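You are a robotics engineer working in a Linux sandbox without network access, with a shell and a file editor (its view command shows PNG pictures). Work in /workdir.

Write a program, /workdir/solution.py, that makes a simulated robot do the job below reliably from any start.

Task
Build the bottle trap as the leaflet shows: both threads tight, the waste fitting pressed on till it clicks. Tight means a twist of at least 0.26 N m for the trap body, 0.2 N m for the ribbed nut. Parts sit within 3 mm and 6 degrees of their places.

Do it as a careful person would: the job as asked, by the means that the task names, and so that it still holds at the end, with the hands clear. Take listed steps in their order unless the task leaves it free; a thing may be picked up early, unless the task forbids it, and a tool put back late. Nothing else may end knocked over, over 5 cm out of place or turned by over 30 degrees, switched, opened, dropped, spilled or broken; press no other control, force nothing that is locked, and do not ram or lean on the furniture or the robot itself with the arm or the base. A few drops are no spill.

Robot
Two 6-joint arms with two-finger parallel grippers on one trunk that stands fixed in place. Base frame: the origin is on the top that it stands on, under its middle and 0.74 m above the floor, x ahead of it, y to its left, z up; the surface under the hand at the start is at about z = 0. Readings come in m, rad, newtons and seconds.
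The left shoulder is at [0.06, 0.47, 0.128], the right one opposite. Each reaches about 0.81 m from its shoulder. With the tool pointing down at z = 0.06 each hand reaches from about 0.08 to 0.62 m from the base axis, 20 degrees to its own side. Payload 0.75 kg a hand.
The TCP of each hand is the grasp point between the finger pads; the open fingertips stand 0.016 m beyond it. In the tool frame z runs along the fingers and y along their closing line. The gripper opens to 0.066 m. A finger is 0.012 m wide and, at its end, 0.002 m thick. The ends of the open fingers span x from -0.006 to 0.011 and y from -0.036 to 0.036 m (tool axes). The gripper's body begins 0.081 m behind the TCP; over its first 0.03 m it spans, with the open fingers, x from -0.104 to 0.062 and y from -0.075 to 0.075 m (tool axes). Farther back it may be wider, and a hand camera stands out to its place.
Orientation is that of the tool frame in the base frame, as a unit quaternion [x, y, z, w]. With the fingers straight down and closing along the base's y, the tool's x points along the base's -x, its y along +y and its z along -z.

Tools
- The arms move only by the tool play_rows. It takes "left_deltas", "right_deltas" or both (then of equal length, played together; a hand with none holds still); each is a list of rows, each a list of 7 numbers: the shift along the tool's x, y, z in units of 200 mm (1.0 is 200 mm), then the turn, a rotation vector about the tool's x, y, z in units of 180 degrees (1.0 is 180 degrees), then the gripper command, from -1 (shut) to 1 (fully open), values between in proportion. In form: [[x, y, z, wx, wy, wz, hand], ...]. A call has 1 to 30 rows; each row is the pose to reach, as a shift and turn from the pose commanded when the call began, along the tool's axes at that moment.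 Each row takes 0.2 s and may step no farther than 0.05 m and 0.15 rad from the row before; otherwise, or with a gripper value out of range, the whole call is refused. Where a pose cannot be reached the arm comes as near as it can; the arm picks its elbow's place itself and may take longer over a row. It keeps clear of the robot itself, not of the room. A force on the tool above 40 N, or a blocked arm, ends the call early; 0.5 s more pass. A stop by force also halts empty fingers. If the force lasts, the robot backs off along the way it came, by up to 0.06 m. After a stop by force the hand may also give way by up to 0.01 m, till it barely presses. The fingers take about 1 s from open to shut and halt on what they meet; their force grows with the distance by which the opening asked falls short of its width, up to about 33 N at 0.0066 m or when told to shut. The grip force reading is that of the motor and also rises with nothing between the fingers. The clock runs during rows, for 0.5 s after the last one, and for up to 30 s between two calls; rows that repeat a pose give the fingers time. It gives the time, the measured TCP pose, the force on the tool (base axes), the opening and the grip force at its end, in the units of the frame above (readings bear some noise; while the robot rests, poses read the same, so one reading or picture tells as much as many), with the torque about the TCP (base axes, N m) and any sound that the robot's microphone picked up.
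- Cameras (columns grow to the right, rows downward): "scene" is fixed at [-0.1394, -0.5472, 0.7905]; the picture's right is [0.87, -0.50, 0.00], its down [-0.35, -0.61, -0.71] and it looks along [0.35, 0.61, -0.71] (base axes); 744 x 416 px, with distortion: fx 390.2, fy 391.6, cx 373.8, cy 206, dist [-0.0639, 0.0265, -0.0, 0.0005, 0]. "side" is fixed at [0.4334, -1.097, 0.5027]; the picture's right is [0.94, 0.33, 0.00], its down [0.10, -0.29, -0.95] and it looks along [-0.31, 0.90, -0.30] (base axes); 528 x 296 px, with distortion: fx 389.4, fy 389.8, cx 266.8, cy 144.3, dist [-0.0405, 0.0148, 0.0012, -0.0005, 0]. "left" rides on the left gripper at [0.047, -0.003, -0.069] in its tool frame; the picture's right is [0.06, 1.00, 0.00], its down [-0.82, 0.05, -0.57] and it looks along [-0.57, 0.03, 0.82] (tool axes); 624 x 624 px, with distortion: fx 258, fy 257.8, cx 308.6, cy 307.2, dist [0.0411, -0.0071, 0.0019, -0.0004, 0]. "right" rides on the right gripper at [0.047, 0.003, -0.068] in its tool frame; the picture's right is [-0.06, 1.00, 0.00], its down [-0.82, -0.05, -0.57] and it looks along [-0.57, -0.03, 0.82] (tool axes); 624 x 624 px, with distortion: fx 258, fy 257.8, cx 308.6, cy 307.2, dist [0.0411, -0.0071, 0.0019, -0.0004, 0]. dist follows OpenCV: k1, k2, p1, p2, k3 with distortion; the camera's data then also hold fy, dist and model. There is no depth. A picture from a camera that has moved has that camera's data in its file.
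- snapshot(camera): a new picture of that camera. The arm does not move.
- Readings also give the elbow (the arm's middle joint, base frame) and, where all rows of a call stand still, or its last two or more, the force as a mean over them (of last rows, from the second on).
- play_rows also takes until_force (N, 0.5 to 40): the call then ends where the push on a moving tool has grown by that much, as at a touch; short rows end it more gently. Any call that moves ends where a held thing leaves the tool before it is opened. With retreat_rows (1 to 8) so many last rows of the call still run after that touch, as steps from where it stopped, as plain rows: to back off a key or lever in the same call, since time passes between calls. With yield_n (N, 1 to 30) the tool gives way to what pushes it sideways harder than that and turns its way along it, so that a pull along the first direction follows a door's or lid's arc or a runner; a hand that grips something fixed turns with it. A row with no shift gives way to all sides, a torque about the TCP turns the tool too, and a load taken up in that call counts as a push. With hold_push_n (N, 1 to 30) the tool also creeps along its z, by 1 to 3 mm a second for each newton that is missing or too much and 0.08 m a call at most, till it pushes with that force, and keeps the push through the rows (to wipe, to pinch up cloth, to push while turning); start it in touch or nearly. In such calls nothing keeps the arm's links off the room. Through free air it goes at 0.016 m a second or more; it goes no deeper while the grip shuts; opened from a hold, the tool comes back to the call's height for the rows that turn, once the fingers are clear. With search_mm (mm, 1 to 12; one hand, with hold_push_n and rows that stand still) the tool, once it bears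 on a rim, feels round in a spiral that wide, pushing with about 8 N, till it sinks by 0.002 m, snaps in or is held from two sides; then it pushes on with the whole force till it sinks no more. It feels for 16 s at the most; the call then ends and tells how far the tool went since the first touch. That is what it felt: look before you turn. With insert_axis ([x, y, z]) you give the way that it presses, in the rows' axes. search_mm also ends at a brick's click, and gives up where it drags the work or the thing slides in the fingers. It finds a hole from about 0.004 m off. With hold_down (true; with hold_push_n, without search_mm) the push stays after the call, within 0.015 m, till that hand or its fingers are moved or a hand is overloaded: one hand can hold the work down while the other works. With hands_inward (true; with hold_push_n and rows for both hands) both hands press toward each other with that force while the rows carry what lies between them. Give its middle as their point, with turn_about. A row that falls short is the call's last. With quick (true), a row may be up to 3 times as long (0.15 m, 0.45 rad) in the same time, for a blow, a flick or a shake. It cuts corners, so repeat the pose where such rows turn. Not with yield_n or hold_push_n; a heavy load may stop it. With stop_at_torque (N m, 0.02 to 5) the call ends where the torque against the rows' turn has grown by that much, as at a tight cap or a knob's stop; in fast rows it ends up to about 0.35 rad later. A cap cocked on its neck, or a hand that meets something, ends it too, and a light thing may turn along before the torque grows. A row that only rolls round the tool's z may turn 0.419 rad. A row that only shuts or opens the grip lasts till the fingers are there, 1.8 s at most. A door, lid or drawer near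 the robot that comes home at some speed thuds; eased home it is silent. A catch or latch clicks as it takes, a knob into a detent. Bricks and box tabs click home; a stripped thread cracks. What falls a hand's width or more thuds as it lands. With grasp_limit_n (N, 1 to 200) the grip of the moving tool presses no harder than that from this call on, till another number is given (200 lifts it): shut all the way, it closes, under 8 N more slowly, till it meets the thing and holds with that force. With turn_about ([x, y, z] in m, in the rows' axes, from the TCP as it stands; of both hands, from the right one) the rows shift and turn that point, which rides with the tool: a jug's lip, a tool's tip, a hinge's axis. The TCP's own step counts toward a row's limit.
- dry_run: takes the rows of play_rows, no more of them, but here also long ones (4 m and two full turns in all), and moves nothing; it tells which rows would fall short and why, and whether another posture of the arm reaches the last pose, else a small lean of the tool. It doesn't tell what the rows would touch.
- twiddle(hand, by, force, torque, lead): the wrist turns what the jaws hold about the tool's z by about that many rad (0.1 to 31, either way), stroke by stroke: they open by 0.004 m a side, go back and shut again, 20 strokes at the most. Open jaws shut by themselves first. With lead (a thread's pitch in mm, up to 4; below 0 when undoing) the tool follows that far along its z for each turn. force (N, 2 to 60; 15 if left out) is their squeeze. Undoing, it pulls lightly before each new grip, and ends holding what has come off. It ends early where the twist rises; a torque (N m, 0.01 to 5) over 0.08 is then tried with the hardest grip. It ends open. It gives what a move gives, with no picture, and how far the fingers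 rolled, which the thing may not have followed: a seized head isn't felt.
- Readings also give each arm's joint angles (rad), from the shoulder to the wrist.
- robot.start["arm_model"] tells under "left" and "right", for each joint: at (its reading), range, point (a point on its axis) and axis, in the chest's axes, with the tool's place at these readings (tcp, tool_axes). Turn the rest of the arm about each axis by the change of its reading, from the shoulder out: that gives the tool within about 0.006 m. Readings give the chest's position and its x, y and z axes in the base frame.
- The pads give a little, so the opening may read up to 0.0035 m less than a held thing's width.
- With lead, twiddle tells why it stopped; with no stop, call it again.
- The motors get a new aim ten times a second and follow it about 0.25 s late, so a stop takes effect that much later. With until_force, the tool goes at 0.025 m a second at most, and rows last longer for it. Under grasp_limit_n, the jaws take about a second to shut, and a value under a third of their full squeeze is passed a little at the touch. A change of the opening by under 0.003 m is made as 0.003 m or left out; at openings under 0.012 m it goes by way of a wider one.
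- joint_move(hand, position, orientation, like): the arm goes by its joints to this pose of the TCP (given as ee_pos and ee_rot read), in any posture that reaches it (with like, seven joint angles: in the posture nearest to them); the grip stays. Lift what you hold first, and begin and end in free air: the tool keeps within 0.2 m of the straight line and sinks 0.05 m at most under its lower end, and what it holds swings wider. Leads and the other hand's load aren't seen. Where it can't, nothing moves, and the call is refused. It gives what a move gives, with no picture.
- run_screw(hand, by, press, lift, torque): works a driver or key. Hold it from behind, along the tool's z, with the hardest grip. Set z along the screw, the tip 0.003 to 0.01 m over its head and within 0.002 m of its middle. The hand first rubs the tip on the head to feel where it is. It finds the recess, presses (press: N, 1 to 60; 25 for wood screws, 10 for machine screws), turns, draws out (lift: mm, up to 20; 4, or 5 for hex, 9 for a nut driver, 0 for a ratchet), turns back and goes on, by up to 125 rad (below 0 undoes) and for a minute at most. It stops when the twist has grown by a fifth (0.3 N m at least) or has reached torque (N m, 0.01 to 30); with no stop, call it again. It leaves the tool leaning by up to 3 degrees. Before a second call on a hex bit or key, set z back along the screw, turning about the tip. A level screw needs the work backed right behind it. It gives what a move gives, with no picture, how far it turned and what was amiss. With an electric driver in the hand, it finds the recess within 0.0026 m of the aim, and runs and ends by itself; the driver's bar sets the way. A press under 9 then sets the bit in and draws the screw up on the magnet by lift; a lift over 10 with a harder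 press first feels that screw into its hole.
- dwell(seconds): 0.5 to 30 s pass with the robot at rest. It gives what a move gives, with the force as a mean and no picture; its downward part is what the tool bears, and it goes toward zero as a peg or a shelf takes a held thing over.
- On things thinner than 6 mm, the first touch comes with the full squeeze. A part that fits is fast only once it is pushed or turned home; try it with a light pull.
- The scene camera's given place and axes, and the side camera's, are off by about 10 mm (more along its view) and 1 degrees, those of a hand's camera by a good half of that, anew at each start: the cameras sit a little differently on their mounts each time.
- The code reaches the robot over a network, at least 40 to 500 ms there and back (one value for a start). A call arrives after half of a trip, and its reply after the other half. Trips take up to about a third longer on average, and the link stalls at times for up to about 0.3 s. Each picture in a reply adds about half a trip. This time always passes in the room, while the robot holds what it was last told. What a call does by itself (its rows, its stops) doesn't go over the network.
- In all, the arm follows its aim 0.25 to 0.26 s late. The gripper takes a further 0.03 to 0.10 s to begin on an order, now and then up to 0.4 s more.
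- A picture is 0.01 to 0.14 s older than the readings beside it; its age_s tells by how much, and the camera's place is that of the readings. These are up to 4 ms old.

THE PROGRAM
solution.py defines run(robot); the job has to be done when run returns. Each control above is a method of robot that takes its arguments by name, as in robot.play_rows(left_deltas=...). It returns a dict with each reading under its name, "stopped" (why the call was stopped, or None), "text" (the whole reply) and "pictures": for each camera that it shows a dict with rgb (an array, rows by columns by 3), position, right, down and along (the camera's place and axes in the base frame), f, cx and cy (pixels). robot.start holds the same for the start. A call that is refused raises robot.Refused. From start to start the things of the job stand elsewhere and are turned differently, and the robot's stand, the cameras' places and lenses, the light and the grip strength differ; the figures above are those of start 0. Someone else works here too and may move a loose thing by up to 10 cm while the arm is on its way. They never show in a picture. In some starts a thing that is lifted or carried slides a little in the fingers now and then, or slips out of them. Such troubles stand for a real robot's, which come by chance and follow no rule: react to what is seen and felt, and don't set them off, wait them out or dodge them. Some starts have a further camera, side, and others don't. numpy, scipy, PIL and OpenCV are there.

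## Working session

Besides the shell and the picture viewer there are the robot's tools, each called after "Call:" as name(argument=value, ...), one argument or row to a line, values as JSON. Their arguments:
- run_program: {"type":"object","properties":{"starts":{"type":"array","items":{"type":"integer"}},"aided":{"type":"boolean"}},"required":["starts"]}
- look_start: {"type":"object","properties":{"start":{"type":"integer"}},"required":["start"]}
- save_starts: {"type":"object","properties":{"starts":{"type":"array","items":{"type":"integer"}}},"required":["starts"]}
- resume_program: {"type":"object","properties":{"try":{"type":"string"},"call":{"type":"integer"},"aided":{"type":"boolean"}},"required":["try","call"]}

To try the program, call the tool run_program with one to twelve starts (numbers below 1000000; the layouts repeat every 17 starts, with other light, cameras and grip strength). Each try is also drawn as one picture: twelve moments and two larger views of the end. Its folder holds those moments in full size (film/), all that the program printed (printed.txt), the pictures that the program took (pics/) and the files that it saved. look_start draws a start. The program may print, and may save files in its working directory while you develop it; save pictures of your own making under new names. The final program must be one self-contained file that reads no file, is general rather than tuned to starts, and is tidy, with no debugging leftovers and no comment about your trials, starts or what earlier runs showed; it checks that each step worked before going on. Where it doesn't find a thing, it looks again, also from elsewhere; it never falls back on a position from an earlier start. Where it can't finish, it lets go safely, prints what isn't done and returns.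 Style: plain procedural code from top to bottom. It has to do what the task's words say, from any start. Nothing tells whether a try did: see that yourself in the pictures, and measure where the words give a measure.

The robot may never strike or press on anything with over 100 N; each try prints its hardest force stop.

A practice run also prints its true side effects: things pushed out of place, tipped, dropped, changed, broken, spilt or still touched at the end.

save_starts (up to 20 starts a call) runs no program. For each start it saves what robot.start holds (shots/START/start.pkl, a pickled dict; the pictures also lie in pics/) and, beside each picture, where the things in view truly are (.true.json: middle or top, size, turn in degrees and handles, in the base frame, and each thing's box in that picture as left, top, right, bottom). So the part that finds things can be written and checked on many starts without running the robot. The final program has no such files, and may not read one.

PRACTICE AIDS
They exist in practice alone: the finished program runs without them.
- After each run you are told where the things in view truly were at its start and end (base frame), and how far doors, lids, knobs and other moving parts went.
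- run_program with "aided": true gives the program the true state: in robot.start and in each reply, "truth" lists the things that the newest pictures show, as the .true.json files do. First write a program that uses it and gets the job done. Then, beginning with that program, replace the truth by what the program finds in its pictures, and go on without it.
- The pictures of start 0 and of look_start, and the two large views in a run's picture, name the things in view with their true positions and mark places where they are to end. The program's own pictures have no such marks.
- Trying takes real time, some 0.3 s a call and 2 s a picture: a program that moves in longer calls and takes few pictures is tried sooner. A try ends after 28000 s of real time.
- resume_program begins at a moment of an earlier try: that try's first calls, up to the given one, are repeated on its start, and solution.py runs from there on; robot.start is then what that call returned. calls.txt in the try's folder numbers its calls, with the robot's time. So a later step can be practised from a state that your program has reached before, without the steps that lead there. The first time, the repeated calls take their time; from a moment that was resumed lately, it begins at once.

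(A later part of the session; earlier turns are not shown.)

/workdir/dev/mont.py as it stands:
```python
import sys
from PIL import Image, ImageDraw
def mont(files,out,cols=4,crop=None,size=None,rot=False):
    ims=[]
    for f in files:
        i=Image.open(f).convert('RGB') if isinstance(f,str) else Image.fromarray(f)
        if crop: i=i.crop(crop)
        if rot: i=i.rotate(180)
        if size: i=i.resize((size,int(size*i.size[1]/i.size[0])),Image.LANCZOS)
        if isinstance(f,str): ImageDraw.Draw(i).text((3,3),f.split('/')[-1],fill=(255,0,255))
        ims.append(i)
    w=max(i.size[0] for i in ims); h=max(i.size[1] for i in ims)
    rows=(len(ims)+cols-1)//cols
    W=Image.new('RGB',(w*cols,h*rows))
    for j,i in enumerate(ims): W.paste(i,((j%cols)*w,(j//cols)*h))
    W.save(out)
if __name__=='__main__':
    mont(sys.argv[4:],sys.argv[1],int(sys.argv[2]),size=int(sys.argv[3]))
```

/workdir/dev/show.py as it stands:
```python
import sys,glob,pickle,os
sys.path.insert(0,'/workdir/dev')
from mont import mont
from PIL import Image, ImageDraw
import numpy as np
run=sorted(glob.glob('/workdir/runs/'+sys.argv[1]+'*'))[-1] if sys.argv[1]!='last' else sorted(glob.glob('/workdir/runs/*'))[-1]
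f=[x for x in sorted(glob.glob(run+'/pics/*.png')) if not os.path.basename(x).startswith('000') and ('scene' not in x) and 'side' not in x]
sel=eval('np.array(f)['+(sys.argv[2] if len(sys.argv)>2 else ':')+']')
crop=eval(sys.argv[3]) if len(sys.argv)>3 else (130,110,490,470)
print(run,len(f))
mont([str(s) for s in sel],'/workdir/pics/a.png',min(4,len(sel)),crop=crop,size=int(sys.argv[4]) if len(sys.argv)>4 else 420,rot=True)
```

```bash
cd /workdir; cat > dev/arm.py <<'E'
import numpy as np
import cv2
from scipy.spatial.transform import Rotation

HANDS = ('left', 'right')
UP = np.array([0.0, 0.0, 1.0])

# ---------------------------------------------------------------- the arms

SHOULDER = {'left': np.array([0.06, 0.47, 0.128]), 'right': np.array([0.06, -0.47, 0.128])}
AXES = np.array([[0, 0, 1], [0, 1, 0], [0, 1, 0], [0, 0, 1], [0, 1, 0], [0, 0, 1.0]])
LINKS = np.array([[0, 0, 0], [0.05955, 0, 0.3], [0, 0, 0.3], [0, 0, 0], [0, 0, 0], [0, 0, 0.1998]])
SIGNS = {'left': np.array([-1, 1, 1, -1, 1, -1]), 'right': np.ones(6)}
LIMITS = np.array([[-3.0, -1.78, 0.06, -3.0, -1.8, -3.0], [3.0, 1.2, 3.05, 3.0, 2.17, 3.0]])

S = {'aim': {}, 'grip': {}, 'cal': {hand: np.zeros(12) for hand in HANDS}}


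def turn(vector):
    return cv2.Rodrigues(np.asarray(vector, float))[0]


def turn_of(matrix):
    return Rotation.from_matrix(matrix).as_rotvec()


def other(hand):
    return HANDS[hand == 'left']


def chain(hand, q):
    """Place, axes and Jacobian of the tool at these joint angles."""
    p, R, points, axes = SHOULDER[hand], np.eye(3), [], []
    for axis, link, angle in zip(AXES, LINKS, q):
        points.append(p)
        axes.append(R @ axis)
        R = R @ turn(axis * angle)
        p = p + R @ link
    axes = np.array(axes)
    return p, R, np.vstack([np.cross(axes, p - np.array(points)).T, axes.T])


def solve(hand, p, R, q):
    """Joint readings, near q, at which the tool truly has this pose."""
    q = q + S['cal'][hand][:6]
    for _ in range(60):
        c, Rc, J = chain(hand, q)
        miss = np.r_[p - c, turn_of(R @ Rc.T)]
        if np.abs(miss).max() < 1e-6:
            break
        step = np.linalg.solve(J.T @ J + 1e-6 * np.eye(6), J.T @ miss)
        q = q + step / max(1, np.abs(step).max() / 0.3)
    return q - S['cal'][hand][:6]


def joints(hand):
    """The joint readings, refined by the more finely read tool pose."""
    now = S['now']
    q = np.array(now[hand + '_joint angles'])[[0, 1, 3, 4, 5, 6]] * SIGNS[hand]
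    p, R, J = chain(hand, q)
    miss = np.r_[now[hand + '_ee_pos'] - p, turn_of(Rotation.from_quat(now[hand + '_ee_rot']).as_matrix() @ R.T)]
    weight = np.repeat([1e4, 1e3], 3)
    rows = np.vstack([J * weight[:, None], 2e3 * np.eye(6)])
    return q + np.linalg.lstsq(rows, np.r_[miss * weight, np.zeros(6)], rcond=None)[0]


def pose(hand):
    return chain(hand, joints(hand) + S['cal'][hand][:6])[:2]


def bearing(hand, p):
    return np.arctan2(p[1] - SHOULDER[hand][1], p[0] - SHOULDER[hand][0])


def down(yaw, pitch=0.0, lean=0.0):
    """Fingers down, the camera looking toward yaw; pitch swings the fingers that way, lean to its left."""
    return turn([0, 0, yaw]) @ turn([lean, 0, 0]) @ turn([0, -pitch, 0]) @ np.diag([-1.0, 1.0, -1.0])


def wrap(angle, period=2 * np.pi):
    return (angle + period / 2) % period - period / 2


def posture(hand, p, R):
    """Joint readings for a pose, with the elbow up and the forearm unrolled."""
    toward = bearing(hand, p - 0.2 * R[:, 2])
    roll = wrap(toward + np.pi / 2 - np.arctan2(R[1, 1], R[0, 1]))
    return solve(hand, p, R, np.array([toward, 0.2, 1.6, 0.0, 1.2, roll]))


def call(name, **arguments):
    reply = getattr(S['robot'], name)(**arguments)
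    if 'clock' in reply:
        S['now'] = reply
    return reply


def slack(q):
    """By how much each joint trails its aim: the sag under its load, and the play that friction leaves."""
    elbow = 0.05955 * np.cos(q[1]) + 0.3 * np.sin(q[1])
    load = 7.4 * elbow + 11.3 * (elbow + 0.3 * np.sin(q[1] + q[2])) + 0.7 * np.sin(q[1] + q[2] + q[4])
    return 1e-3 * np.array([0, -3.3 - 3.1 * load, -6.5, 0, 0, 0]), 1e-3 * np.array([2.7, 7 + 2 * abs(load), 7.8, 2.6, 3.5, 3.5])


def play(hand, aims, **options):
    p0, R0, _ = chain(hand, S['aim'][hand])
    rows = []
    for aim in aims:
        p, R, _ = chain(hand, aim)
        rows.append([*(R0.T @ (p - p0) / 0.2), *(turn_of(R0.T @ R) / np.pi), S['grip'][hand]])
    reply = call('play_rows', **{hand + '_deltas': rows}, **options)
    S['aim'][hand] = joints(hand) if reply['stopped'] else aims[-1]
    return reply


def follow(hand, path, still=2, **options):
    """Play a path of joint angles, each aim set ahead by the joint's sag and friction."""
    for first in range(0, len(path), 30 - still):
        part = path[first:first + 30 - still]
        start = q = joints(hand)
        sag, band = slack(q)
        lead = np.clip((S['aim'][hand] - q - sag) / band, -2.0, 2.0)
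        way = np.abs(part[-1] - q)
        edge = np.clip(0.75 + way / 0.04, 0, 1)
        aims = []
        for goal in part:
            sense = np.sign(goal - q)
            moving = (np.abs(goal - q) > 0.3e-3) & (way > 0.8e-3)
            lead = np.where(moving & (lead * sense < edge), sense * edge, lead)
            lead = np.where(way > 0.02, np.clip(lead, -1, 1), lead)
            sag, band = slack(goal)
            aims.append(goal + sag + lead * band)
            q = goal
        reply = play(hand, aims + aims[-1:] * still, **options)
        if reply['stopped']:
            break
    return reply


def line(hand, p, R, step=0.025, **options):
    """Move the tool along a straight line."""
    p0, R0 = pose(hand)
    spin = turn_of(R0.T @ R)
    count = int(max(np.linalg.norm(p - p0) / step, np.linalg.norm(spin) / 0.11)) + 1
    path = [joints(hand)]
    for share in np.arange(1, count + 1) / count:
        path.append(solve(hand, p0 + (p - p0) * share, R0 @ turn(spin * share), path[-1]))
    return follow(hand, path[1:], **options)


def swing(hand, goal, **options):
    """Move by the joints to these joint readings."""
    q = joints(hand)
    poses = [chain(hand, q + (goal - q) * share) for share in np.linspace(0, 1, 21)]
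    pace = max(max(np.linalg.norm(b[0] - a[0]) / 0.03, np.linalg.norm(turn_of(a[1].T @ b[1])) / 0.115)
               for a, b in zip(poses, poses[1:]))
    count = int(20 * pace) + 1
    return follow(hand, [q + (goal - q) * k / count for k in range(1, count + 1)], **options)


def settle(hand, p, R, within=0.0005, tries=8):
    """Work the tool onto a nearby pose, sparing the shoulder joint, which sticks the most."""
    for _ in range(tries):
        q = joints(hand)
        c, Rc, J = chain(hand, q + S['cal'][hand][:6])
        miss = np.r_[p - c, turn_of(R @ Rc.T)]
        if np.hypot(*miss[:2]) < within and abs(miss[2]) < max(within, 0.001):
            return True
        if np.linalg.norm(miss[:3]) > 0.004:
            reply = line(hand, p, R)
        else:
            weight = np.array([1, 1, 0.5, 0.05, 0.05, 0.05])
            rows = np.vstack([J * weight[:, None], np.diag([0.02, 1, 0.03, 0.02, 0.02, 0.02])])
            reply = follow(hand, [q + np.linalg.lstsq(rows, np.r_[miss * weight, np.zeros(6)], rcond=None)[0]])
        if reply['stopped']:
            break
    return False


def fingers(hand, width, rows=3, **options):
    S['grip'][hand] = float(np.clip(width / 0.033 - 1, -1, 1))
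    return play(hand, [S['aim'][hand]] * rows, **options)


def sync(hand):
    """Make the commanded pose known, by commanding the one that the arm has."""
    q = joints(hand)
    aim = q + slack(q)[0]
    p, R, _ = chain(hand, aim)
    call('joint_move', hand=hand, position=list(p), orientation=list(Rotation.from_matrix(R).as_quat()),
         like=list(S['now'][hand + '_joint angles']))
    S['aim'][hand] = aim
E
cat > dev/dbg.py <<'E'

import pickle
np.set_printoptions(precision=4,suppress=True,linewidth=200)
LOG=[]; TRUTH={}
def rep(h,tag=''):
    r=S['now']; p,R=pose(h)
    extra=[l for l in r['text'].split('\n') if not l.startswith(('left_','right_','chest','clock','left joints','right joints'))]
    print(f"{r['clock']:.0f} {tag} {h} p",np.round(p*1000,1),'z',np.round(np.degrees(R[:2,2]),1),'q5',round(joints(h)[5],2),'F',r[h+'_force'],'T',r[h+'_wrist_torque'],'w',r[h+'_grip_width'],'g',r[h+'_gripper_force'],r['stopped'] or '',*extra)
def snap(c,tag=''):
    r=call('snapshot',camera=c)
    LOG.append(dict(tag=tag,h=c,pic=r['pictures'][c],q=joints(c) if c in HANDS else None,r={k:v for k,v in S['now'].items() if k!='pictures'},truth=r.get('truth')))
    TRUTH.update({t['name']:t for t in r.get('truth',[])})
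    return r
def T(n): return [v for k,v in TRUTH.items() if n in k and 'tray' not in k][0]
def tell(*names):
    snap('scene')
    for n in names:
        t=T(n); print('   TRUTH',t['name'],t['centre'],'yaw',t['yaw'],'tilt',t['tilt'],t['foot_top_z'],t['size'])
def begin(robot):
    S['robot']=robot; S['now']=robot.start; TRUTH.update({t['name']:t for t in robot.start.get('truth',[])})
    for h in HANDS:
        S['grip'][h]=1.0; S['aim'][h]=joints(h)
def end(): pickle.dump(LOG,open('log.pkl','wb'))
D=np.radians
def resid(h,tag=''):
    q=joints(h); sag,band=slack(q); print('  lead',tag,h,np.round((S['aim'][h]-q-sag)/band,1))
E
cat > dev/e1.py <<'E'
def run(robot):
    begin(robot)
    side={'left':1,'right':-1}
    def park(h):
        p=np.array([0.2,0.45*side[h],0.3]); swing(h,posture(h,p,down(bearing(h,p))))
    for h in HANDS:
        sync(h); rep(h,'sync'); resid(h)
        p,R=pose(h); line(h,np.r_[p[:2],max(p[2],0.3)],R); resid(h)
    for h in HANDS: park(h); resid(h)
    for h in HANDS:
        s=side[h]
        for x,y,z,yaw,pitch,lean in [(0.14,0.23,0.28,0,0,0),(0.14,0.23,0.26,-85,0,0),(0.14,0.23,0.26,85,0,0),(0.16,0.2,0.2,165,-10,0),(0.12,0.33,0.2,0,15,0),
                (0.22,0.25,0.21,0,0,-25),(0.08,0.25,0.21,0,0,25),(0.15,0.2,0.24,0,-25,0),(0.15,0.06,0.2,0,0,0),(0.15,0.04,0.18,90,0,0),(0.15,0.04,0.18,-90,0,0),(0.15,-0.03,0.2,0,25,0)]:
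            p=np.array([x,y*s,z]); R=down(bearing(h,p)+D(yaw)*s,D(pitch),D(lean)*s)
            q=posture(h,p,R); 
            if (q<LIMITS[0]).any() or (q>LIMITS[1]).any(): print('limit',q); continue
            r=swing(h,q); resid(h,str(np.round(q,2))+str(r['stopped'])); snap(h,'survey')
        p=np.array([0.25,0.45*s,0.06]); R=down(0,0)
        if 0:
          pass
        park(h)
    end()
E
cat dev/arm.py dev/dbg.py dev/e1.py > solution.py
```

```text
(no output)
```

Call:
run_program(
  starts=[1,8],
  aided=true,
)

```text
start 1: the program ran to its end; ended at 133 s after 56 calls; force stops 0; side effects: none; picture: runs/011_start1/film.png
truly, at the start (base frame, m): sediment cup middle [0.13, 0.022, 0.024], turned -118.0 degrees; sealing ring middle [0.088, 0.196, 0.014], turned -75.0 degrees; dip tube middle [0.266, 0.191, 0.067], turned 166.0 degrees; rubber washer middle [0.072, -0.211, 0.015], turned -75.0 degrees; waste strainer middle [0.185, -0.273, 0.021], turned -108.0 degrees; trap body middle [0.173, 0.246, 0.043], turned -75.0 degrees; ribbed nut middle [0.103, -0.291, 0.017], turned -75.0 degrees; waste fitting middle [0.199, -0.183, 0.027], turned -75.0 degrees; waste parts tray middle [0.151, -0.237, 0.007], turned -75.0 degrees; trap leaflet middle [0.481, -0.027, 0.133], turned -92.0 degrees
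truly, at the end (base frame, m): sediment cup middle [0.13, 0.022, 0.024], turned -118.0 degrees; sealing ring middle [0.088, 0.196, 0.014], turned -75.0 degrees; dip tube middle [0.266, 0.191, 0.067], turned 166.0 degrees; rubber washer middle [0.072, -0.211, 0.015], turned -75.0 degrees; waste strainer middle [0.185, -0.273, 0.021], turned -108.0 degrees; trap body middle [0.173, 0.246, 0.043], turned -75.0 degrees; ribbed nut middle [0.103, -0.291, 0.017], turned -75.0 degrees; waste fitting middle [0.199, -0.183, 0.027], turned -75.0 degrees; waste parts tray middle [0.151, -0.237, 0.007], turned -75.0 degrees; trap parts tray middle [0.156, 0.213, 0.009], turned -75.0 degrees
 -5.8] T [0.02, -0.38, 0.02] w 0.0659 g 0.1 
  lead  left [ 0.1 -0.   0.   0.1  0.   0. ]
  lead  left [ 0.1  0.8 -1.6  0.1  1.8  0. ]
3 sync right p [ 293.4 -298.1  303.5] z [-0.4 -0.2] q5 0.63 F [1.0, -0.1, -2.5] T [0.02, -0.07, 0.02] w 0.0659 g 0.1 
  lead  right [-0.  -0.   0.1  0.  -0.3  0. ]
  lead  right [-0.1 -0.   0.2 -0.  -0.3 -0. ]
  lead  left [-3.  -1.5  0.6  0.2  1.4 -0.9]
  lead  right [-4.  -1.   0.7  0.1  1.4 -3.8]
  lead [-1.25 -0.34  1.74 -0.    1.73  0.  ]None left [-0.1  1.2 -1.2 -0.5 -0.   0.1]
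  lead [-1.25 -0.35  1.82 -0.    1.67  1.48]None left [ 0.7 -1.1  1.1 -1.1 -1.9  1.6]
  lead [-1.25 -0.35  1.82 -0.    1.67 -1.48]None left [ 0.9 -1.   0.6 -0.1 -0.8 -2. ]
  lead [-1.18 -0.34  2.02 -0.05  1.29 -2.83]None left [ 0.   1.   0.6  0.2 -0.8 -0.4]
  lead [-1.17 -0.9   2.36 -0.    1.41 -0.  ]None left [ 0.1 -1.5  1.   0.3 -0.1  1.7]
  lead [-0.64 -0.24  1.95 -0.42  1.57  0.33]None left [ 2.6  1.  -0.6 -3.   1.2  2.2]
  lead [-1.85 -0.4   2.09  0.41  1.61 -0.38]None left [-0.5 -1.   1.   2.9  1.4 -1. ]
  lead [-1.25  0.03  1.56 -0.    1.99 -0.  ]None left [ 0.5  1.4 -1.6 -1.7  3.  -0.4]
  lead [-1.35  0.21  1.4   0.    1.54  0.  ]None left [-1.8  0.8 -0.1  0.1 -2.6 -0.3]
  lead [-1.36  0.28  1.36 -0.    1.5  -1.57]None left [-1.2  1.  -0.5  1.4 -1.2 -2. ]
  lead [-1.36  0.28  1.36 -0.    1.5   1.57]None left [ 0.1  0.7  0.6  0.7 -1.3 -0.4]
  lead [-1.39  0.22  1.43  0.    1.05 -0.  ]None left [-1.  -0.9  0.3  0.8 -0.3 -2.3]
  lead [ 1.25 -0.34  1.74  0.    1.73 -0.  ]None right [ 0.2  0.9 -0.5  0.1 -0.4 -1.4]
  lead [ 1.25 -0.35  1.82  0.    1.67 -1.48]None right [-0.3 -1.   0.8 -0.2 -0.4 -1. ]
  lead [ 1.25 -0.35  1.82  0.    1.67  1.48]None right [ 0.3 -0.7  0.  -0.8  0.9  1.4]
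  lead [ 1.18 -0.34  2.02  0.05  1.29  2.83]None right [-0.7  1.   1.  -0.1 -0.8  1.9]
  lead [ 1.17 -0.9   2.36  0.    1.41  0.  ]None right [-1.  -1.2  0.9 -0.1  0.8 -3.6]
  lead [ 0.64 -0.24  1.95  0.42  1.57 -0.33]None right [-2.6  1.1 -1.2  4.   1.2 -1.6]
  lead [ 1.85 -0.4   2.09 -0.41  1.61  0.38]None right [ 1.1 -1.   0.6 -2.1  1.5  1. ]
  lead [1.25 0.03 1.56 0.   1.99 0.  ]None right [-0.8  0.9 -0.7  1.   1.  -0. ]
  lead [ 1.35  0.21  1.4  -0.    1.54 -0.  ]None right [ 1.4  0.7  0.3  0.2 -2.2  0.8]
  lead [1.36 0.28 1.36 0.   1.5  1.57]None right [ 2.2  1.  -0.9 -1.5 -1.1  2.9]
  lead [ 1.36  0.28  1.36  0.    1.5  -1.57]None right [ 0.6  0.8  0.   1.  -0.4 -1. ]
  lead [ 1.39  0.22  1.43 -0.    1.05  0.  ]None right [ 0.8 -1.1  1.   1.  -2.5  1. ]

start 8: the program ran to its end; ended at 122 s after 56 calls; force stops 0; side effects: none; picture: runs/011_start8/film.png
truly, at the start (base frame, m): sediment cup middle [0.183, -0.007, 0.024], turned 97.0 degrees; sealing ring middle [0.21, -0.285, 0.014], turned 64.0 degrees; dip tube middle [0.125, -0.174, 0.067], turned -27.0 degrees; rubber washer middle [0.251, 0.246, 0.015], turned 103.0 degrees; waste strainer middle [0.126, 0.32, 0.021], turned 168.0 degrees; trap body middle [0.054, -0.246, 0.029], turned 133.0 degrees; ribbed nut middle [0.222, 0.326, 0.017], turned 103.0 degrees; waste fitting middle [0.077, 0.202, 0.027], turned -129.0 degrees; waste parts tray middle [0.172, 0.274, 0.007], turned 103.0 degrees; trap parts tray middle [0.147, -0.254, 0.009], turned 64.0 degrees
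truly, at the end (base frame, m): sediment cup middle [0.183, -0.007, 0.024], turned 97.0 degrees; sealing ring middle [0.21, -0.285, 0.014], turned 64.0 degrees; dip tube middle [0.125, -0.174, 0.067], turned -27.0 degrees; rubber washer middle [0.251, 0.246, 0.015], turned 103.0 degrees; waste strainer middle [0.126, 0.32, 0.021], turned 168.0 degrees; trap body middle [0.054, -0.246, 0.029], turned 133.0 degrees; ribbed nut middle [0.222, 0.326, 0.017], turned 103.0 degrees; waste fitting middle [0.077, 0.202, 0.027], turned -129.0 degrees; waste parts tray middle [0.172, 0.274, 0.007], turned 103.0 degrees; trap parts tray middle [0.147, -0.254, 0.009], turned 64.0 degrees
-0.9, -1.5] T [0.1, -0.13, 0.05] w 0.066 g 0.0 
  lead  left [ 0.1  0.   0.  -0.5 -0.   0. ]
  lead  left [ 0.1  1.3 -2.  -0.7  2.2  0. ]
3 sync right p [ 395.7 -469.8  204.5] z [-0.6  0. ] q5 0.0 F [1.1, 1.4, -0.9] T [-0.06, -0.2, 0.01] w 0.066 g 0.1 
  lead  right [-0.  -0.  -0.   0.  -0.   0.3]
  lead  right [ 0.8  0.7 -0.1  0.1  0.4  0.8]
  lead  left [ 0.3 -0.9  0.5 -0.7  2.5  1. ]
  lead  right [ 3.1 -0.8  1.1  0.8  0.2  1.4]
  lead [-1.25 -0.34  1.74 -0.    1.73  0.  ]None left [-3.1  1.  -1.2 -0.3 -1.1 -1.4]
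  lead [-1.25 -0.35  1.82 -0.    1.67  1.48]None left [-0.3 -0.8  0.8 -0.7 -0.1  0.9]
  lead [-1.25 -0.35  1.82 -0.    1.67 -1.48]None left [ 1.2 -0.3  0.2 -1.4  0.6 -0.8]
  lead [-1.18 -0.34  2.02 -0.05  1.29 -2.83]None left [ 0.6  0.9  0.6 -0.6  0.3 -1.2]
  lead [-1.17 -0.9   2.36 -0.    1.41 -0.  ]None left [-4.9 -1.3  0.9  1.8  0.9 -3.6]
  lead [-0.64 -0.24  1.95 -0.42  1.57  0.33]None left [ 0.9  0.9 -0.4 -3.1  0.9  0.9]
  lead [-1.85 -0.4   2.09  0.41  1.61 -0.38]None left [-2.7 -0.9  1.3  3.3  1.3 -3.3]
  lead [-1.25  0.03  1.56 -0.    1.99 -0.  ]None left [-0.2  1.1 -1.2 -1.8  1.3 -1.5]
  lead [-1.35  0.21  1.4   0.    1.54  0.  ]None left [ 0.   0.7  0.2 -1.1 -3.7 -1. ]
  lead [-1.36  0.28  1.36 -0.    1.5  -1.57]None left [-0.3  0.8 -0.3 -1.3 -0.8 -0.3]
  lead [-1.36  0.28  1.36 -0.    1.5   1.57]None left [-0.1  0.6  0.5 -0.3  0.  -1. ]
  lead [-1.39  0.22  1.43  0.    1.05 -0.  ]None left [-1.8 -1.   1.1  0.9 -2.1 -2.9]
  lead [ 1.25 -0.34  1.74  0.    1.73 -0.  ]None right [ 3.9  1.  -1.   0.2 -1.   0.8]
  lead [ 1.25 -0.35  1.82  0.    1.67 -1.48]None right [ 1.3 -0.9  1.1 -0.5 -1.8  1.1]
  lead [ 1.25 -0.35  1.82  0.    1.67  1.48]None right [ 1.2 -0.5  0.5  0.5 -0.3  2. ]
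  lead [ 1.18 -0.34  2.02  0.05  1.29  2.83]None right [-1.8  1.   1.2  1.3 -1.5  0.9]
  lead [ 1.17 -0.9   2.36  0.    1.41  0.  ]None right [ 3.4 -0.9  0.7 -1.1  0.4  2.4]
  lead [ 0.64 -0.24  1.95  0.42  1.57 -0.33]None right [-1.2  1.4 -0.8  3.2  1.7 -1.1]
  lead [ 1.85 -0.4   2.09 -0.41  1.61  0.38]None right [ 2.1 -0.8  1.  -1.9  0.2  1.8]
  lead [1.25 0.03 1.56 0.   1.99 0.  ]None right [-2.5  1.  -1.   1.7  0.9 -1.7]
  lead [ 1.35  0.21  1.4  -0.    1.54 -0.  ]None right [ 4.   0.6  1.4 -0.3 -5.   0.9]
  lead [1.36 0.28 1.36 0.   1.5  1.57]None right [ 0.6  0.8 -0.2 -0.  -1.7  1.4]
  lead [ 1.36  0.28  1.36  0.    1.5  -1.57]None right [-0.4  0.5  0.4 -0.   0.2 -2.5]
  lead [ 1.39  0.22  1.43 -0.    1.05  0.  ]None right [ 1.  -1.   0.7  0.7 -2.3  1.8]
```

```bash
cd /workdir; python3 dev/show.py 011_start8 0:12 "(0,0,624,624)" 480; python3 - <<'E'
import pickle,numpy as np,sys
sys.path.insert(0,'dev')
from arm import *
np.set_printoptions(precision=3,suppress=True,linewidth=200)
L=pickle.load(open('runs/011_start8/log.pkl','rb'))
print(L[0]['pic'].keys())
for e in L:
    p,R,_=chain(e['h'],e['q']); P=e['pic']
    print(e['h'],R.T@(P['position']-p)*1000,np.degrees(turn_of(R.T@np.array([P['right'],P['down'],P['along']]).T)),P.get('age_s'))
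E
```

```text
/workdir/runs/011_start8 24
dict_keys(['position', 'right', 'down', 'along', 'f', 'cx', 'cy', 'fy', 'dist', 'model', 'age_s', 'rgb'])
left [ 46.223  -3.168 -68.799] [-28.169 -26.521  83.65 ] 0.036
left [ 46.708  -2.463 -68.763] [-28.158 -26.428  83.615] 0.026
left [ 47.556  -3.648 -68.527] [-28.067 -26.512  83.624] 0.028
left [ 47.653  -2.751 -68.641] [-28.047 -26.509  83.679] 0.017
left [ 46.609  -3.262 -68.404] [-28.107 -26.437  83.617] 0.019
left [ 46.65   -3.592 -68.414] [-28.088 -26.534  83.624] 0.018
left [ 46.568  -2.999 -68.557] [-28.158 -26.481  83.615] 0.028
left [ 46.802  -3.103 -68.913] [-28.144 -26.476  83.644] 0.045
left [ 46.38   -2.95  -68.608] [-28.198 -26.493  83.641] 0.04
left [ 47.324  -3.57  -68.532] [-28.094 -26.511  83.629] 0.02
left [ 46.797  -2.059 -68.503] [-28.107 -26.425  83.622] 0.024
left [ 46.357  -3.255 -68.353] [-28.133 -26.517  83.617] 0.039
right [ 47.912   3.012 -68.929] [-26.843 -28.607  90.291] 0.019
right [ 46.877   3.594 -68.629] [-26.859 -28.561  90.357] 0.032
right [ 47.274   2.115 -68.511] [-26.872 -28.647  90.228] 0.024
right [ 46.531   2.615 -68.27 ] [-26.967 -28.623  90.272] 0.046
right [ 47.865   2.779 -68.885] [-26.797 -28.514  90.254] 0.038
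right [ 47.481   2.71  -68.772] [-26.821 -28.622  90.312] 0.02
right [ 47.731   3.253 -68.709] [-26.818 -28.573  90.205] 0.041
right [ 47.767   2.939 -68.223] [-26.853 -28.559  90.333] 0.047
right [ 47.742   3.027 -68.559] [-26.808 -28.552  90.321] 0.019
right [ 47.506   2.282 -68.565] [-26.857 -28.673  90.241] 0.042
right [ 46.626   3.484 -68.464] [-26.919 -28.44   90.293] 0.037
right [ 47.823   3.241 -68.911] [-26.831 -28.56   90.295] 0.017
```

View /workdir/pics/a.png

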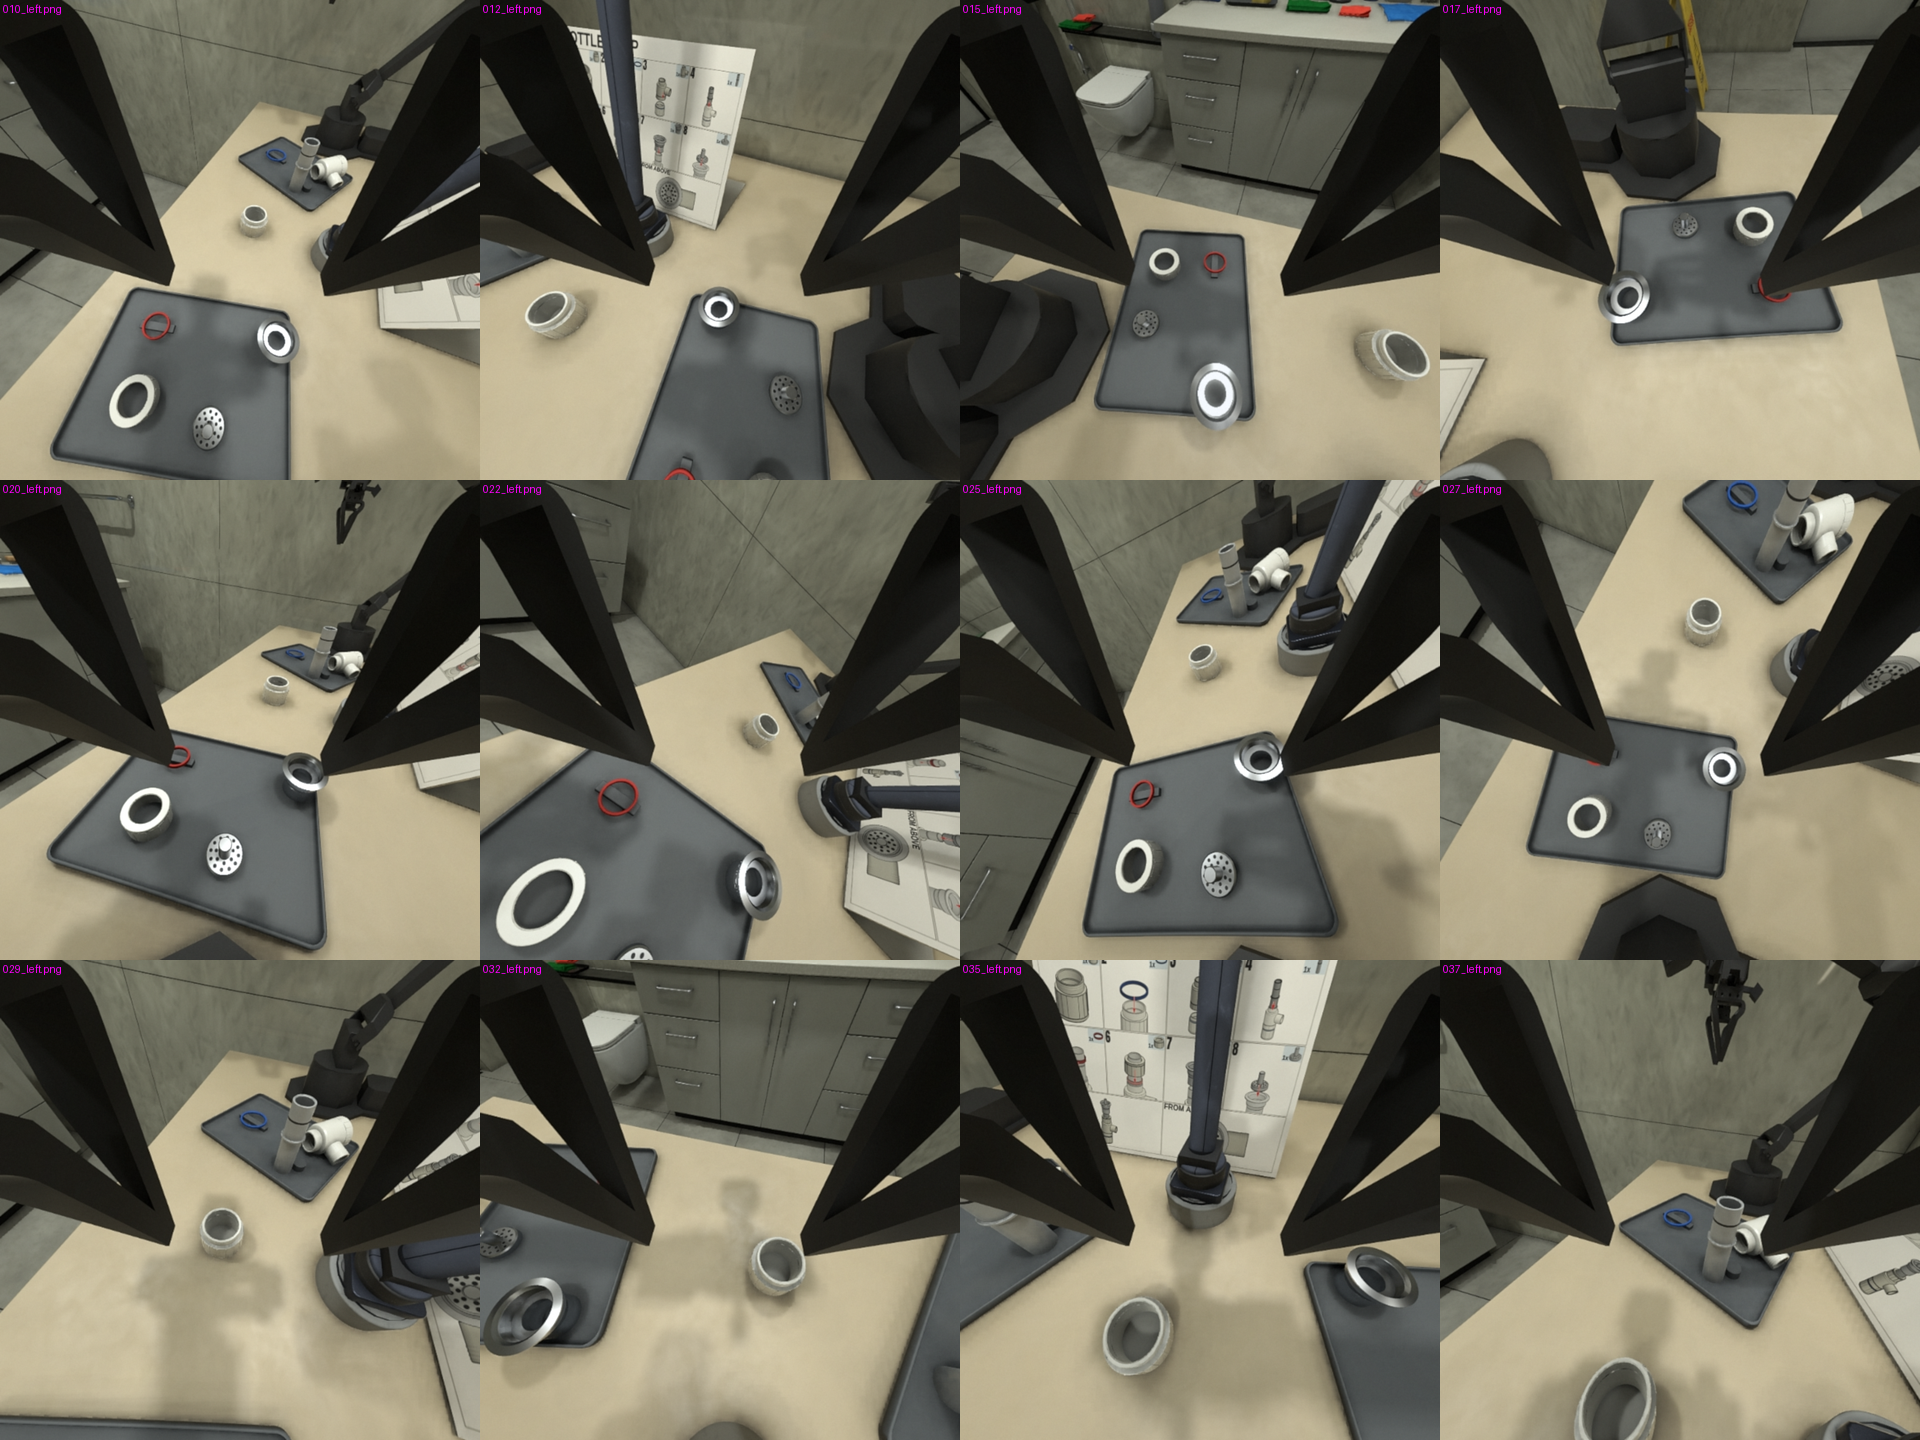

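```bash
cd /workdir; python3 - <<'E'
s=open('dev/e1.py').read()
s=s.replace("r=swing(h,q); resid(h,str(np.round(q,2))+str(r['stopped'])); snap(h,'survey')","r=swing(h,q); call('dwell',seconds=1.0); snap(h,'survey')")
s=s.replace("""        p=np.array([0.25,0.45*s,0.06]); R=down(0,0)
        if 0:
          pass
        park(h)
""","""        park(h)
        if h=='right' and T('cup')['centre'][:2]==[0.13,0.022]:
            p=np.array([0.4,-0.5,0.2]); swing(h,posture(h,p,down(0,-20))); line(h,np.array([0.4,-0.5,0.05]),down(0,-35))
            for w in (0.066,0.05,0.033,0.016,0.0):
                fingers(h,w,8); rep(h); snap(h,'fingers')
""").replace("; resid(h)","").replace("; rep(h,'sync')","")
open('dev/e1.py','w').write(s)
E
cat dev/arm.py dev/dbg.py dev/e1.py > solution.py
```

```text
(no output)
```

Call:
run_program(
  starts=[1,0,3,6,12,13,5,19],
  aided=true,
)

```text
start 1: the program crashed; ended at 178 s after 82 calls; force stops 0; side effects: none; picture: runs/012_start1/film.png
truly, at the start (base frame, m): sediment cup middle [0.13, 0.022, 0.024], turned -118.0 degrees; sealing ring middle [0.088, 0.196, 0.014], turned -75.0 degrees; dip tube middle [0.266, 0.191, 0.067], turned 166.0 degrees; rubber washer middle [0.072, -0.211, 0.015], turned -75.0 degrees; waste strainer middle [0.185, -0.273, 0.021], turned -108.0 degrees; trap body middle [0.173, 0.246, 0.043], turned -75.0 degrees; ribbed nut middle [0.103, -0.291, 0.017], turned -75.0 degrees; waste fitting middle [0.199, -0.183, 0.027], turned -75.0 degrees; waste parts tray middle [0.151, -0.237, 0.007], turned -75.0 degrees; trap leaflet middle [0.481, -0.027, 0.133], turned -92.0 degrees
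truly, at the end (base frame, m): sediment cup middle [0.13, 0.022, 0.024], turned -118.0 degrees; sealing ring middle [0.088, 0.196, 0.014], turned -75.0 degrees; dip tube middle [0.266, 0.191, 0.067], turned 166.0 degrees; rubber washer middle [0.072, -0.211, 0.015], turned -75.0 degrees; waste strainer middle [0.185, -0.273, 0.021], turned -108.0 degrees; trap body middle [0.173, 0.246, 0.043], turned -75.0 degrees; ribbed nut middle [0.103, -0.291, 0.017], turned -75.0 degrees; waste fitting middle [0.199, -0.183, 0.027], turned -75.0 degrees; trap parts tray middle [0.156, 0.213, 0.009], turned -75.0 degrees; waste parts tray middle [0.151, -0.237, 0.007], turned -75.0 degrees
Traceback (most recent call last):
  File "solution.py", line 238, in run
    p=np.array([0.4,-0.5,0.2]); swing(h,posture(h,p,down(0,-20))); line(h,np.array([0.4,-0.5,0.05]),down(0,-35))
                                                                   ~~~~^^^^^^^^^^^^^^^^^^^^^^^^^^^^^^^^^^^^^^^^^
  File "solution.py", line 148, in line
    return follow(hand, path[1:], **options)
  File "solution.py", line 134, in follow
    reply = play(hand, aims + aims[-1:] * still, **options)
  File "solution.py", line 111, in play
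    reply = call('play_rows', **{hand + '_deltas': rows}, **options)
  File "solution.py", line 92, in call
    reply = getattr(S['robot'], name)(**arguments)
Refused: row 1 steps farther than a row can; nothing moved

start 0: the program ran to its end; ended at 177 s after 80 calls; force stops 0; side effects: none; picture: runs/012_start0/film.png
truly, at the start (base frame, m): sediment cup middle [0.134, 0.016, 0.024], turned -98.0 degrees; sealing ring middle [0.096, 0.225, 0.014], turned -82.0 degrees; dip tube middle [0.245, 0.207, 0.067], turned -82.0 degrees; rubber washer middle [0.055, -0.188, 0.015], turned -82.0 degrees; waste strainer middle [0.192, -0.259, 0.021], turned -82.0 degrees; trap body middle [0.237, 0.322, 0.031], turned 144.0 degrees; ribbed nut middle [0.107, -0.266, 0.017], turned -85.0 degrees; waste fitting middle [0.221, -0.172, 0.027], turned 136.0 degrees; waste parts tray middle [0.131, -0.222, 0.007], turned -82.0 degrees; trap leaflet middle [0.467, 0.052, 0.133], turned -86.0 degrees; trap parts tray middle [0.165, 0.235, 0.009], turned -82.0 degrees
truly, at the end (base frame, m): sediment cup middle [0.134, 0.016, 0.024], turned -98.0 degrees; sealing ring middle [0.096, 0.225, 0.014], turned -82.0 degrees; dip tube middle [0.245, 0.207, 0.067], turned -82.0 degrees; rubber washer middle [0.055, -0.188, 0.015], turned -82.0 degrees; waste strainer middle [0.192, -0.259, 0.021], turned -82.0 degrees; trap body middle [0.237, 0.322, 0.031], turned 144.0 degrees; ribbed nut middle [0.107, -0.266, 0.017], turned -85.0 degrees; waste fitting middle [0.221, -0.172, 0.027], turned 136.0 degrees; trap parts tray middle [0.165, 0.235, 0.009], turned -82.0 degrees; waste parts tray middle [0.131, -0.222, 0.007], turned -82.0 degrees

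start 3: the program ran to its end; ended at 157 s after 80 calls; force stops 0; side effects: none; picture: runs/012_start3/film.png
truly, at the start (base frame, m): sediment cup middle [0.106, -0.006, 0.024], turned -86.0 degrees; sealing ring middle [0.061, 0.189, 0.014], turned -80.0 degrees; dip tube middle [0.171, 0.171, 0.067], turned -161.0 degrees; rubber washer middle [0.066, -0.211, 0.015], turned -92.0 degrees; waste strainer middle [0.188, -0.305, 0.021], turned -92.0 degrees; trap body middle [0.223, 0.265, 0.029], turned 82.0 degrees; ribbed nut middle [0.153, -0.24, 0.017], turned 167.0 degrees; waste fitting middle [0.244, -0.23, 0.027], turned -68.0 degrees; waste parts tray middle [0.134, -0.258, 0.007], turned -92.0 degrees; trap leaflet middle [0.478, -0.049, 0.133], turned -77.0 degrees; trap parts tray middle [0.13, 0.201, 0.009], turned -80.0 degrees
truly, at the end (base frame, m): sediment cup middle [0.106, -0.006, 0.024], turned -86.0 degrees; sealing ring middle [0.061, 0.189, 0.014], turned -80.0 degrees; dip tube middle [0.171, 0.171, 0.067], turned -161.0 degrees; rubber washer middle [0.066, -0.211, 0.015], turned -92.0 degrees; waste strainer middle [0.188, -0.305, 0.021], turned -92.0 degrees; trap body middle [0.223, 0.265, 0.029], turned 82.0 degrees; ribbed nut middle [0.153, -0.24, 0.017], turned 167.0 degrees; waste fitting middle [0.244, -0.23, 0.027], turned -68.0 degrees; waste parts tray middle [0.134, -0.258, 0.007], turned -92.0 degrees; trap parts tray middle [0.13, 0.201, 0.009], turned -80.0 degrees

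start 6: the program ran to its end; ended at 167 s after 80 calls; force stops 0; side effects: none; picture: runs/012_start6/film.png
truly, at the start (base frame, m): sediment cup middle [0.152, 0.042, 0.024], turned 77.0 degrees; sealing ring middle [0.173, -0.212, 0.014], turned 98.0 degrees; dip tube middle [0.098, -0.276, 0.067], turned 26.0 degrees; rubber washer middle [0.201, 0.234, 0.015], turned 100.0 degrees; waste strainer middle [0.039, 0.291, 0.021], turned -111.0 degrees; trap body middle [-0.004, -0.268, 0.031], turned -160.0 degrees; ribbed nut middle [0.188, 0.304, 0.017], turned -167.0 degrees; waste fitting middle [0.129, 0.218, 0.027], turned 1.0 degrees; waste parts tray middle [0.125, 0.267, 0.007], turned 100.0 degrees; trap parts tray middle [0.104, -0.222, 0.009], turned 98.0 degrees
truly, at the end (base frame, m): sediment cup middle [0.152, 0.042, 0.024], turned 77.0 degrees; sealing ring middle [0.173, -0.212, 0.014], turned 98.0 degrees; dip tube middle [0.098, -0.276, 0.067], turned 26.0 degrees; rubber washer middle [0.201, 0.234, 0.015], turned 100.0 degrees; waste strainer middle [0.039, 0.291, 0.021], turned -111.0 degrees; trap body middle [-0.004, -0.268, 0.031], turned -160.0 degrees; ribbed nut middle [0.188, 0.304, 0.017], turned -167.0 degrees; waste fitting middle [0.129, 0.218, 0.027], turned 1.0 degrees; waste parts tray middle [0.125, 0.267, 0.007], turned 100.0 degrees; trap parts tray middle [0.104, -0.222, 0.009], turned 98.0 degrees

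start 12: the program ran to its end; ended at 183 s after 80 calls; force stops 0; side effects: none; picture: runs/012_start12/film.png
truly, at the start (base frame, m): sediment cup middle [0.13, 0.019, 0.024], turned -114.0 degrees; sealing ring middle [0.093, 0.255, 0.014], turned -84.0 degrees; dip tube middle [0.175, 0.189, 0.067], turned -5.0 degrees; rubber washer middle [0.035, -0.174, 0.015], turned -97.0 degrees; waste strainer middle [0.156, -0.267, 0.021], turned 39.0 degrees; trap body middle [0.175, 0.336, 0.031], turned 114.0 degrees; ribbed nut middle [0.035, -0.26, 0.017], turned -97.0 degrees; waste fitting middle [0.119, -0.158, 0.027], turned 124.0 degrees; waste parts tray middle [0.099, -0.227, 0.007], turned -97.0 degrees; trap parts tray middle [0.163, 0.262, 0.009], turned -84.0 degrees; trap leaflet middle [0.449, 0.012, 0.133], turned -89.0 degrees
truly, at the end (base frame, m): sediment cup middle [0.13, 0.019, 0.024], turned -114.0 degrees; sealing ring middle [0.093, 0.255, 0.014], turned -84.0 degrees; dip tube middle [0.175, 0.189, 0.067], turned -5.0 degrees; rubber washer middle [0.035, -0.174, 0.015], turned -97.0 degrees; waste strainer middle [0.156, -0.267, 0.021], turned 39.0 degrees; trap body middle [0.175, 0.336, 0.031], turned 114.0 degrees; ribbed nut middle [0.035, -0.26, 0.017], turned -97.0 degrees; waste fitting middle [0.119, -0.158, 0.027], turned 124.0 degrees; trap parts tray middle [0.163, 0.262, 0.009], turned -84.0 degrees; waste parts tray middle [0.099, -0.227, 0.007], turned -97.0 degrees

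start 13: the program ran to its end; ended at 156 s after 80 calls; force stops 0; side effects: none; picture: runs/012_start13/film.png
truly, at the start (base frame, m): sediment cup middle [0.191, 0.017, 0.024], turned 108.0 degrees; sealing ring middle [0.28, -0.26, 0.014], turned 85.0 degrees; dip tube middle [0.258, -0.195, 0.067], turned 89.0 degrees; rubber washer middle [0.218, 0.205, 0.015], turned 87.0 degrees; waste strainer middle [0.106, 0.296, 0.021], turned 60.0 degrees; trap body middle [0.16, -0.277, 0.029], turned -43.0 degrees; ribbed nut middle [0.198, 0.308, 0.017], turned 90.0 degrees; waste fitting middle [0.136, 0.221, 0.027], turned 179.0 degrees; waste parts tray middle [0.15, 0.253, 0.007], turned 87.0 degrees; trap parts tray middle [0.21, -0.255, 0.009], turned 85.0 degrees
truly, at the end (base frame, m): sediment cup middle [0.191, 0.017, 0.024], turned 108.0 degrees; sealing ring middle [0.28, -0.26, 0.014], turned 85.0 degrees; dip tube middle [0.258, -0.195, 0.067], turned 89.0 degrees; rubber washer middle [0.218, 0.205, 0.015], turned 87.0 degrees; waste strainer middle [0.106, 0.296, 0.021], turned 60.0 degrees; trap body middle [0.16, -0.277, 0.029], turned -43.0 degrees; ribbed nut middle [0.198, 0.308, 0.017], turned 90.0 degrees; waste fitting middle [0.136, 0.221, 0.027], turned 179.0 degrees; trap parts tray middle [0.21, -0.255, 0.009], turned 85.0 degrees; waste parts tray middle [0.15, 0.253, 0.007], turned 87.0 degrees

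start 5: the program ran to its end; ended at 185 s after 80 calls; force stops 0; side effects: none; picture: runs/012_start5/film.png
truly, at the start (base frame, m): sediment cup middle [0.101, 0.011, 0.024], turned -77.0 degrees; sealing ring middle [0.04, 0.226, 0.014], turned -84.0 degrees; dip tube middle [0.213, 0.241, 0.067], turned -133.0 degrees; rubber washer middle [0.084, -0.204, 0.015], turned -75.0 degrees; waste strainer middle [0.248, -0.213, 0.021], turned -100.0 degrees; trap body middle [0.132, 0.262, 0.043], turned -84.0 degrees; ribbed nut middle [0.123, -0.297, 0.017], turned -86.0 degrees; waste fitting middle [0.158, -0.183, 0.027], turned 138.0 degrees; trap leaflet middle [0.482, 0.052, 0.133], turned -77.0 degrees; trap parts tray middle [0.11, 0.233, 0.009], turned -84.0 degrees; waste parts tray middle [0.163, -0.229, 0.007], turned -75.0 degrees
truly, at the end (base frame, m): sediment cup middle [0.101, 0.011, 0.024], turned -77.0 degrees; sealing ring middle [0.04, 0.226, 0.014], turned -84.0 degrees; dip tube middle [0.213, 0.241, 0.067], turned -133.0 degrees; rubber washer middle [0.084, -0.204, 0.015], turned -75.0 degrees; waste strainer middle [0.248, -0.213, 0.021], turned -100.0 degrees; trap body middle [0.132, 0.262, 0.043], turned -84.0 degrees; ribbed nut middle [0.123, -0.297, 0.017], turned -86.0 degrees; waste fitting middle [0.158, -0.183, 0.027], turned 138.0 degrees; waste parts tray middle [0.163, -0.229, 0.007], turned -75.0 degrees; trap parts tray middle [0.11, 0.233, 0.009], turned -84.0 degrees

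start 19: the program ran to its end; ended at 174 s after 80 calls; force stops 0; side effects: none; picture: runs/012_start19/film.png
truly, at the start (base frame, m): sediment cup middle [0.132, 0.015, 0.024], turned -74.0 degrees; sealing ring middle [0.088, 0.186, 0.014], turned -62.0 degrees; dip tube middle [0.011, 0.236, 0.067], turned -120.0 degrees; rubber washer middle [0.053, -0.191, 0.015], turned -81.0 degrees; waste strainer middle [0.191, -0.26, 0.021], turned -81.0 degrees; trap body middle [0.16, 0.254, 0.043], turned -62.0 degrees; ribbed nut middle [0.044, -0.303, 0.017], turned 54.0 degrees; waste fitting middle [0.152, -0.178, 0.027], turned -46.0 degrees; waste parts tray middle [0.13, -0.224, 0.007], turned -81.0 degrees; trap leaflet middle [0.477, -0.008, 0.133], turned -97.0 degrees; trap parts tray middle [0.15, 0.219, 0.009], turned -62.0 degrees
truly, at the end (base frame, m): sediment cup middle [0.132, 0.015, 0.024], turned -74.0 degrees; sealing ring middle [0.088, 0.186, 0.014], turned -62.0 degrees; dip tube middle [0.011, 0.236, 0.067], turned -120.0 degrees; rubber washer middle [0.053, -0.191, 0.015], turned -81.0 degrees; waste strainer middle [0.191, -0.26, 0.021], turned -81.0 degrees; trap body middle [0.16, 0.254, 0.043], turned -62.0 degrees; ribbed nut middle [0.044, -0.303, 0.017], turned 54.0 degrees; waste fitting middle [0.152, -0.178, 0.027], turned -46.0 degrees; trap parts tray middle [0.15, 0.219, 0.009], turned -62.0 degrees; waste parts tray middle [0.13, -0.224, 0.007], turned -81.0 degrees
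```

```bash
cd /workdir; cat > dev/e2.py <<'E'
def run(robot):
    begin(robot)
    h='right'; sync(h)
    p=np.array([0.4,-0.5,0.25]); swing(h,posture(h,p,down(0,D(-20)))); line(h,np.array([0.4,-0.5,0.05]),down(0,D(-35)))
    for w in (0.066,0.05,0.033,0.016,0.0):
        fingers(h,w,8); rep(h); snap(h,'fingers')
    end()
E
cat dev/arm.py dev/dbg.py dev/e2.py > solution.py
```

```text
(no output)
```

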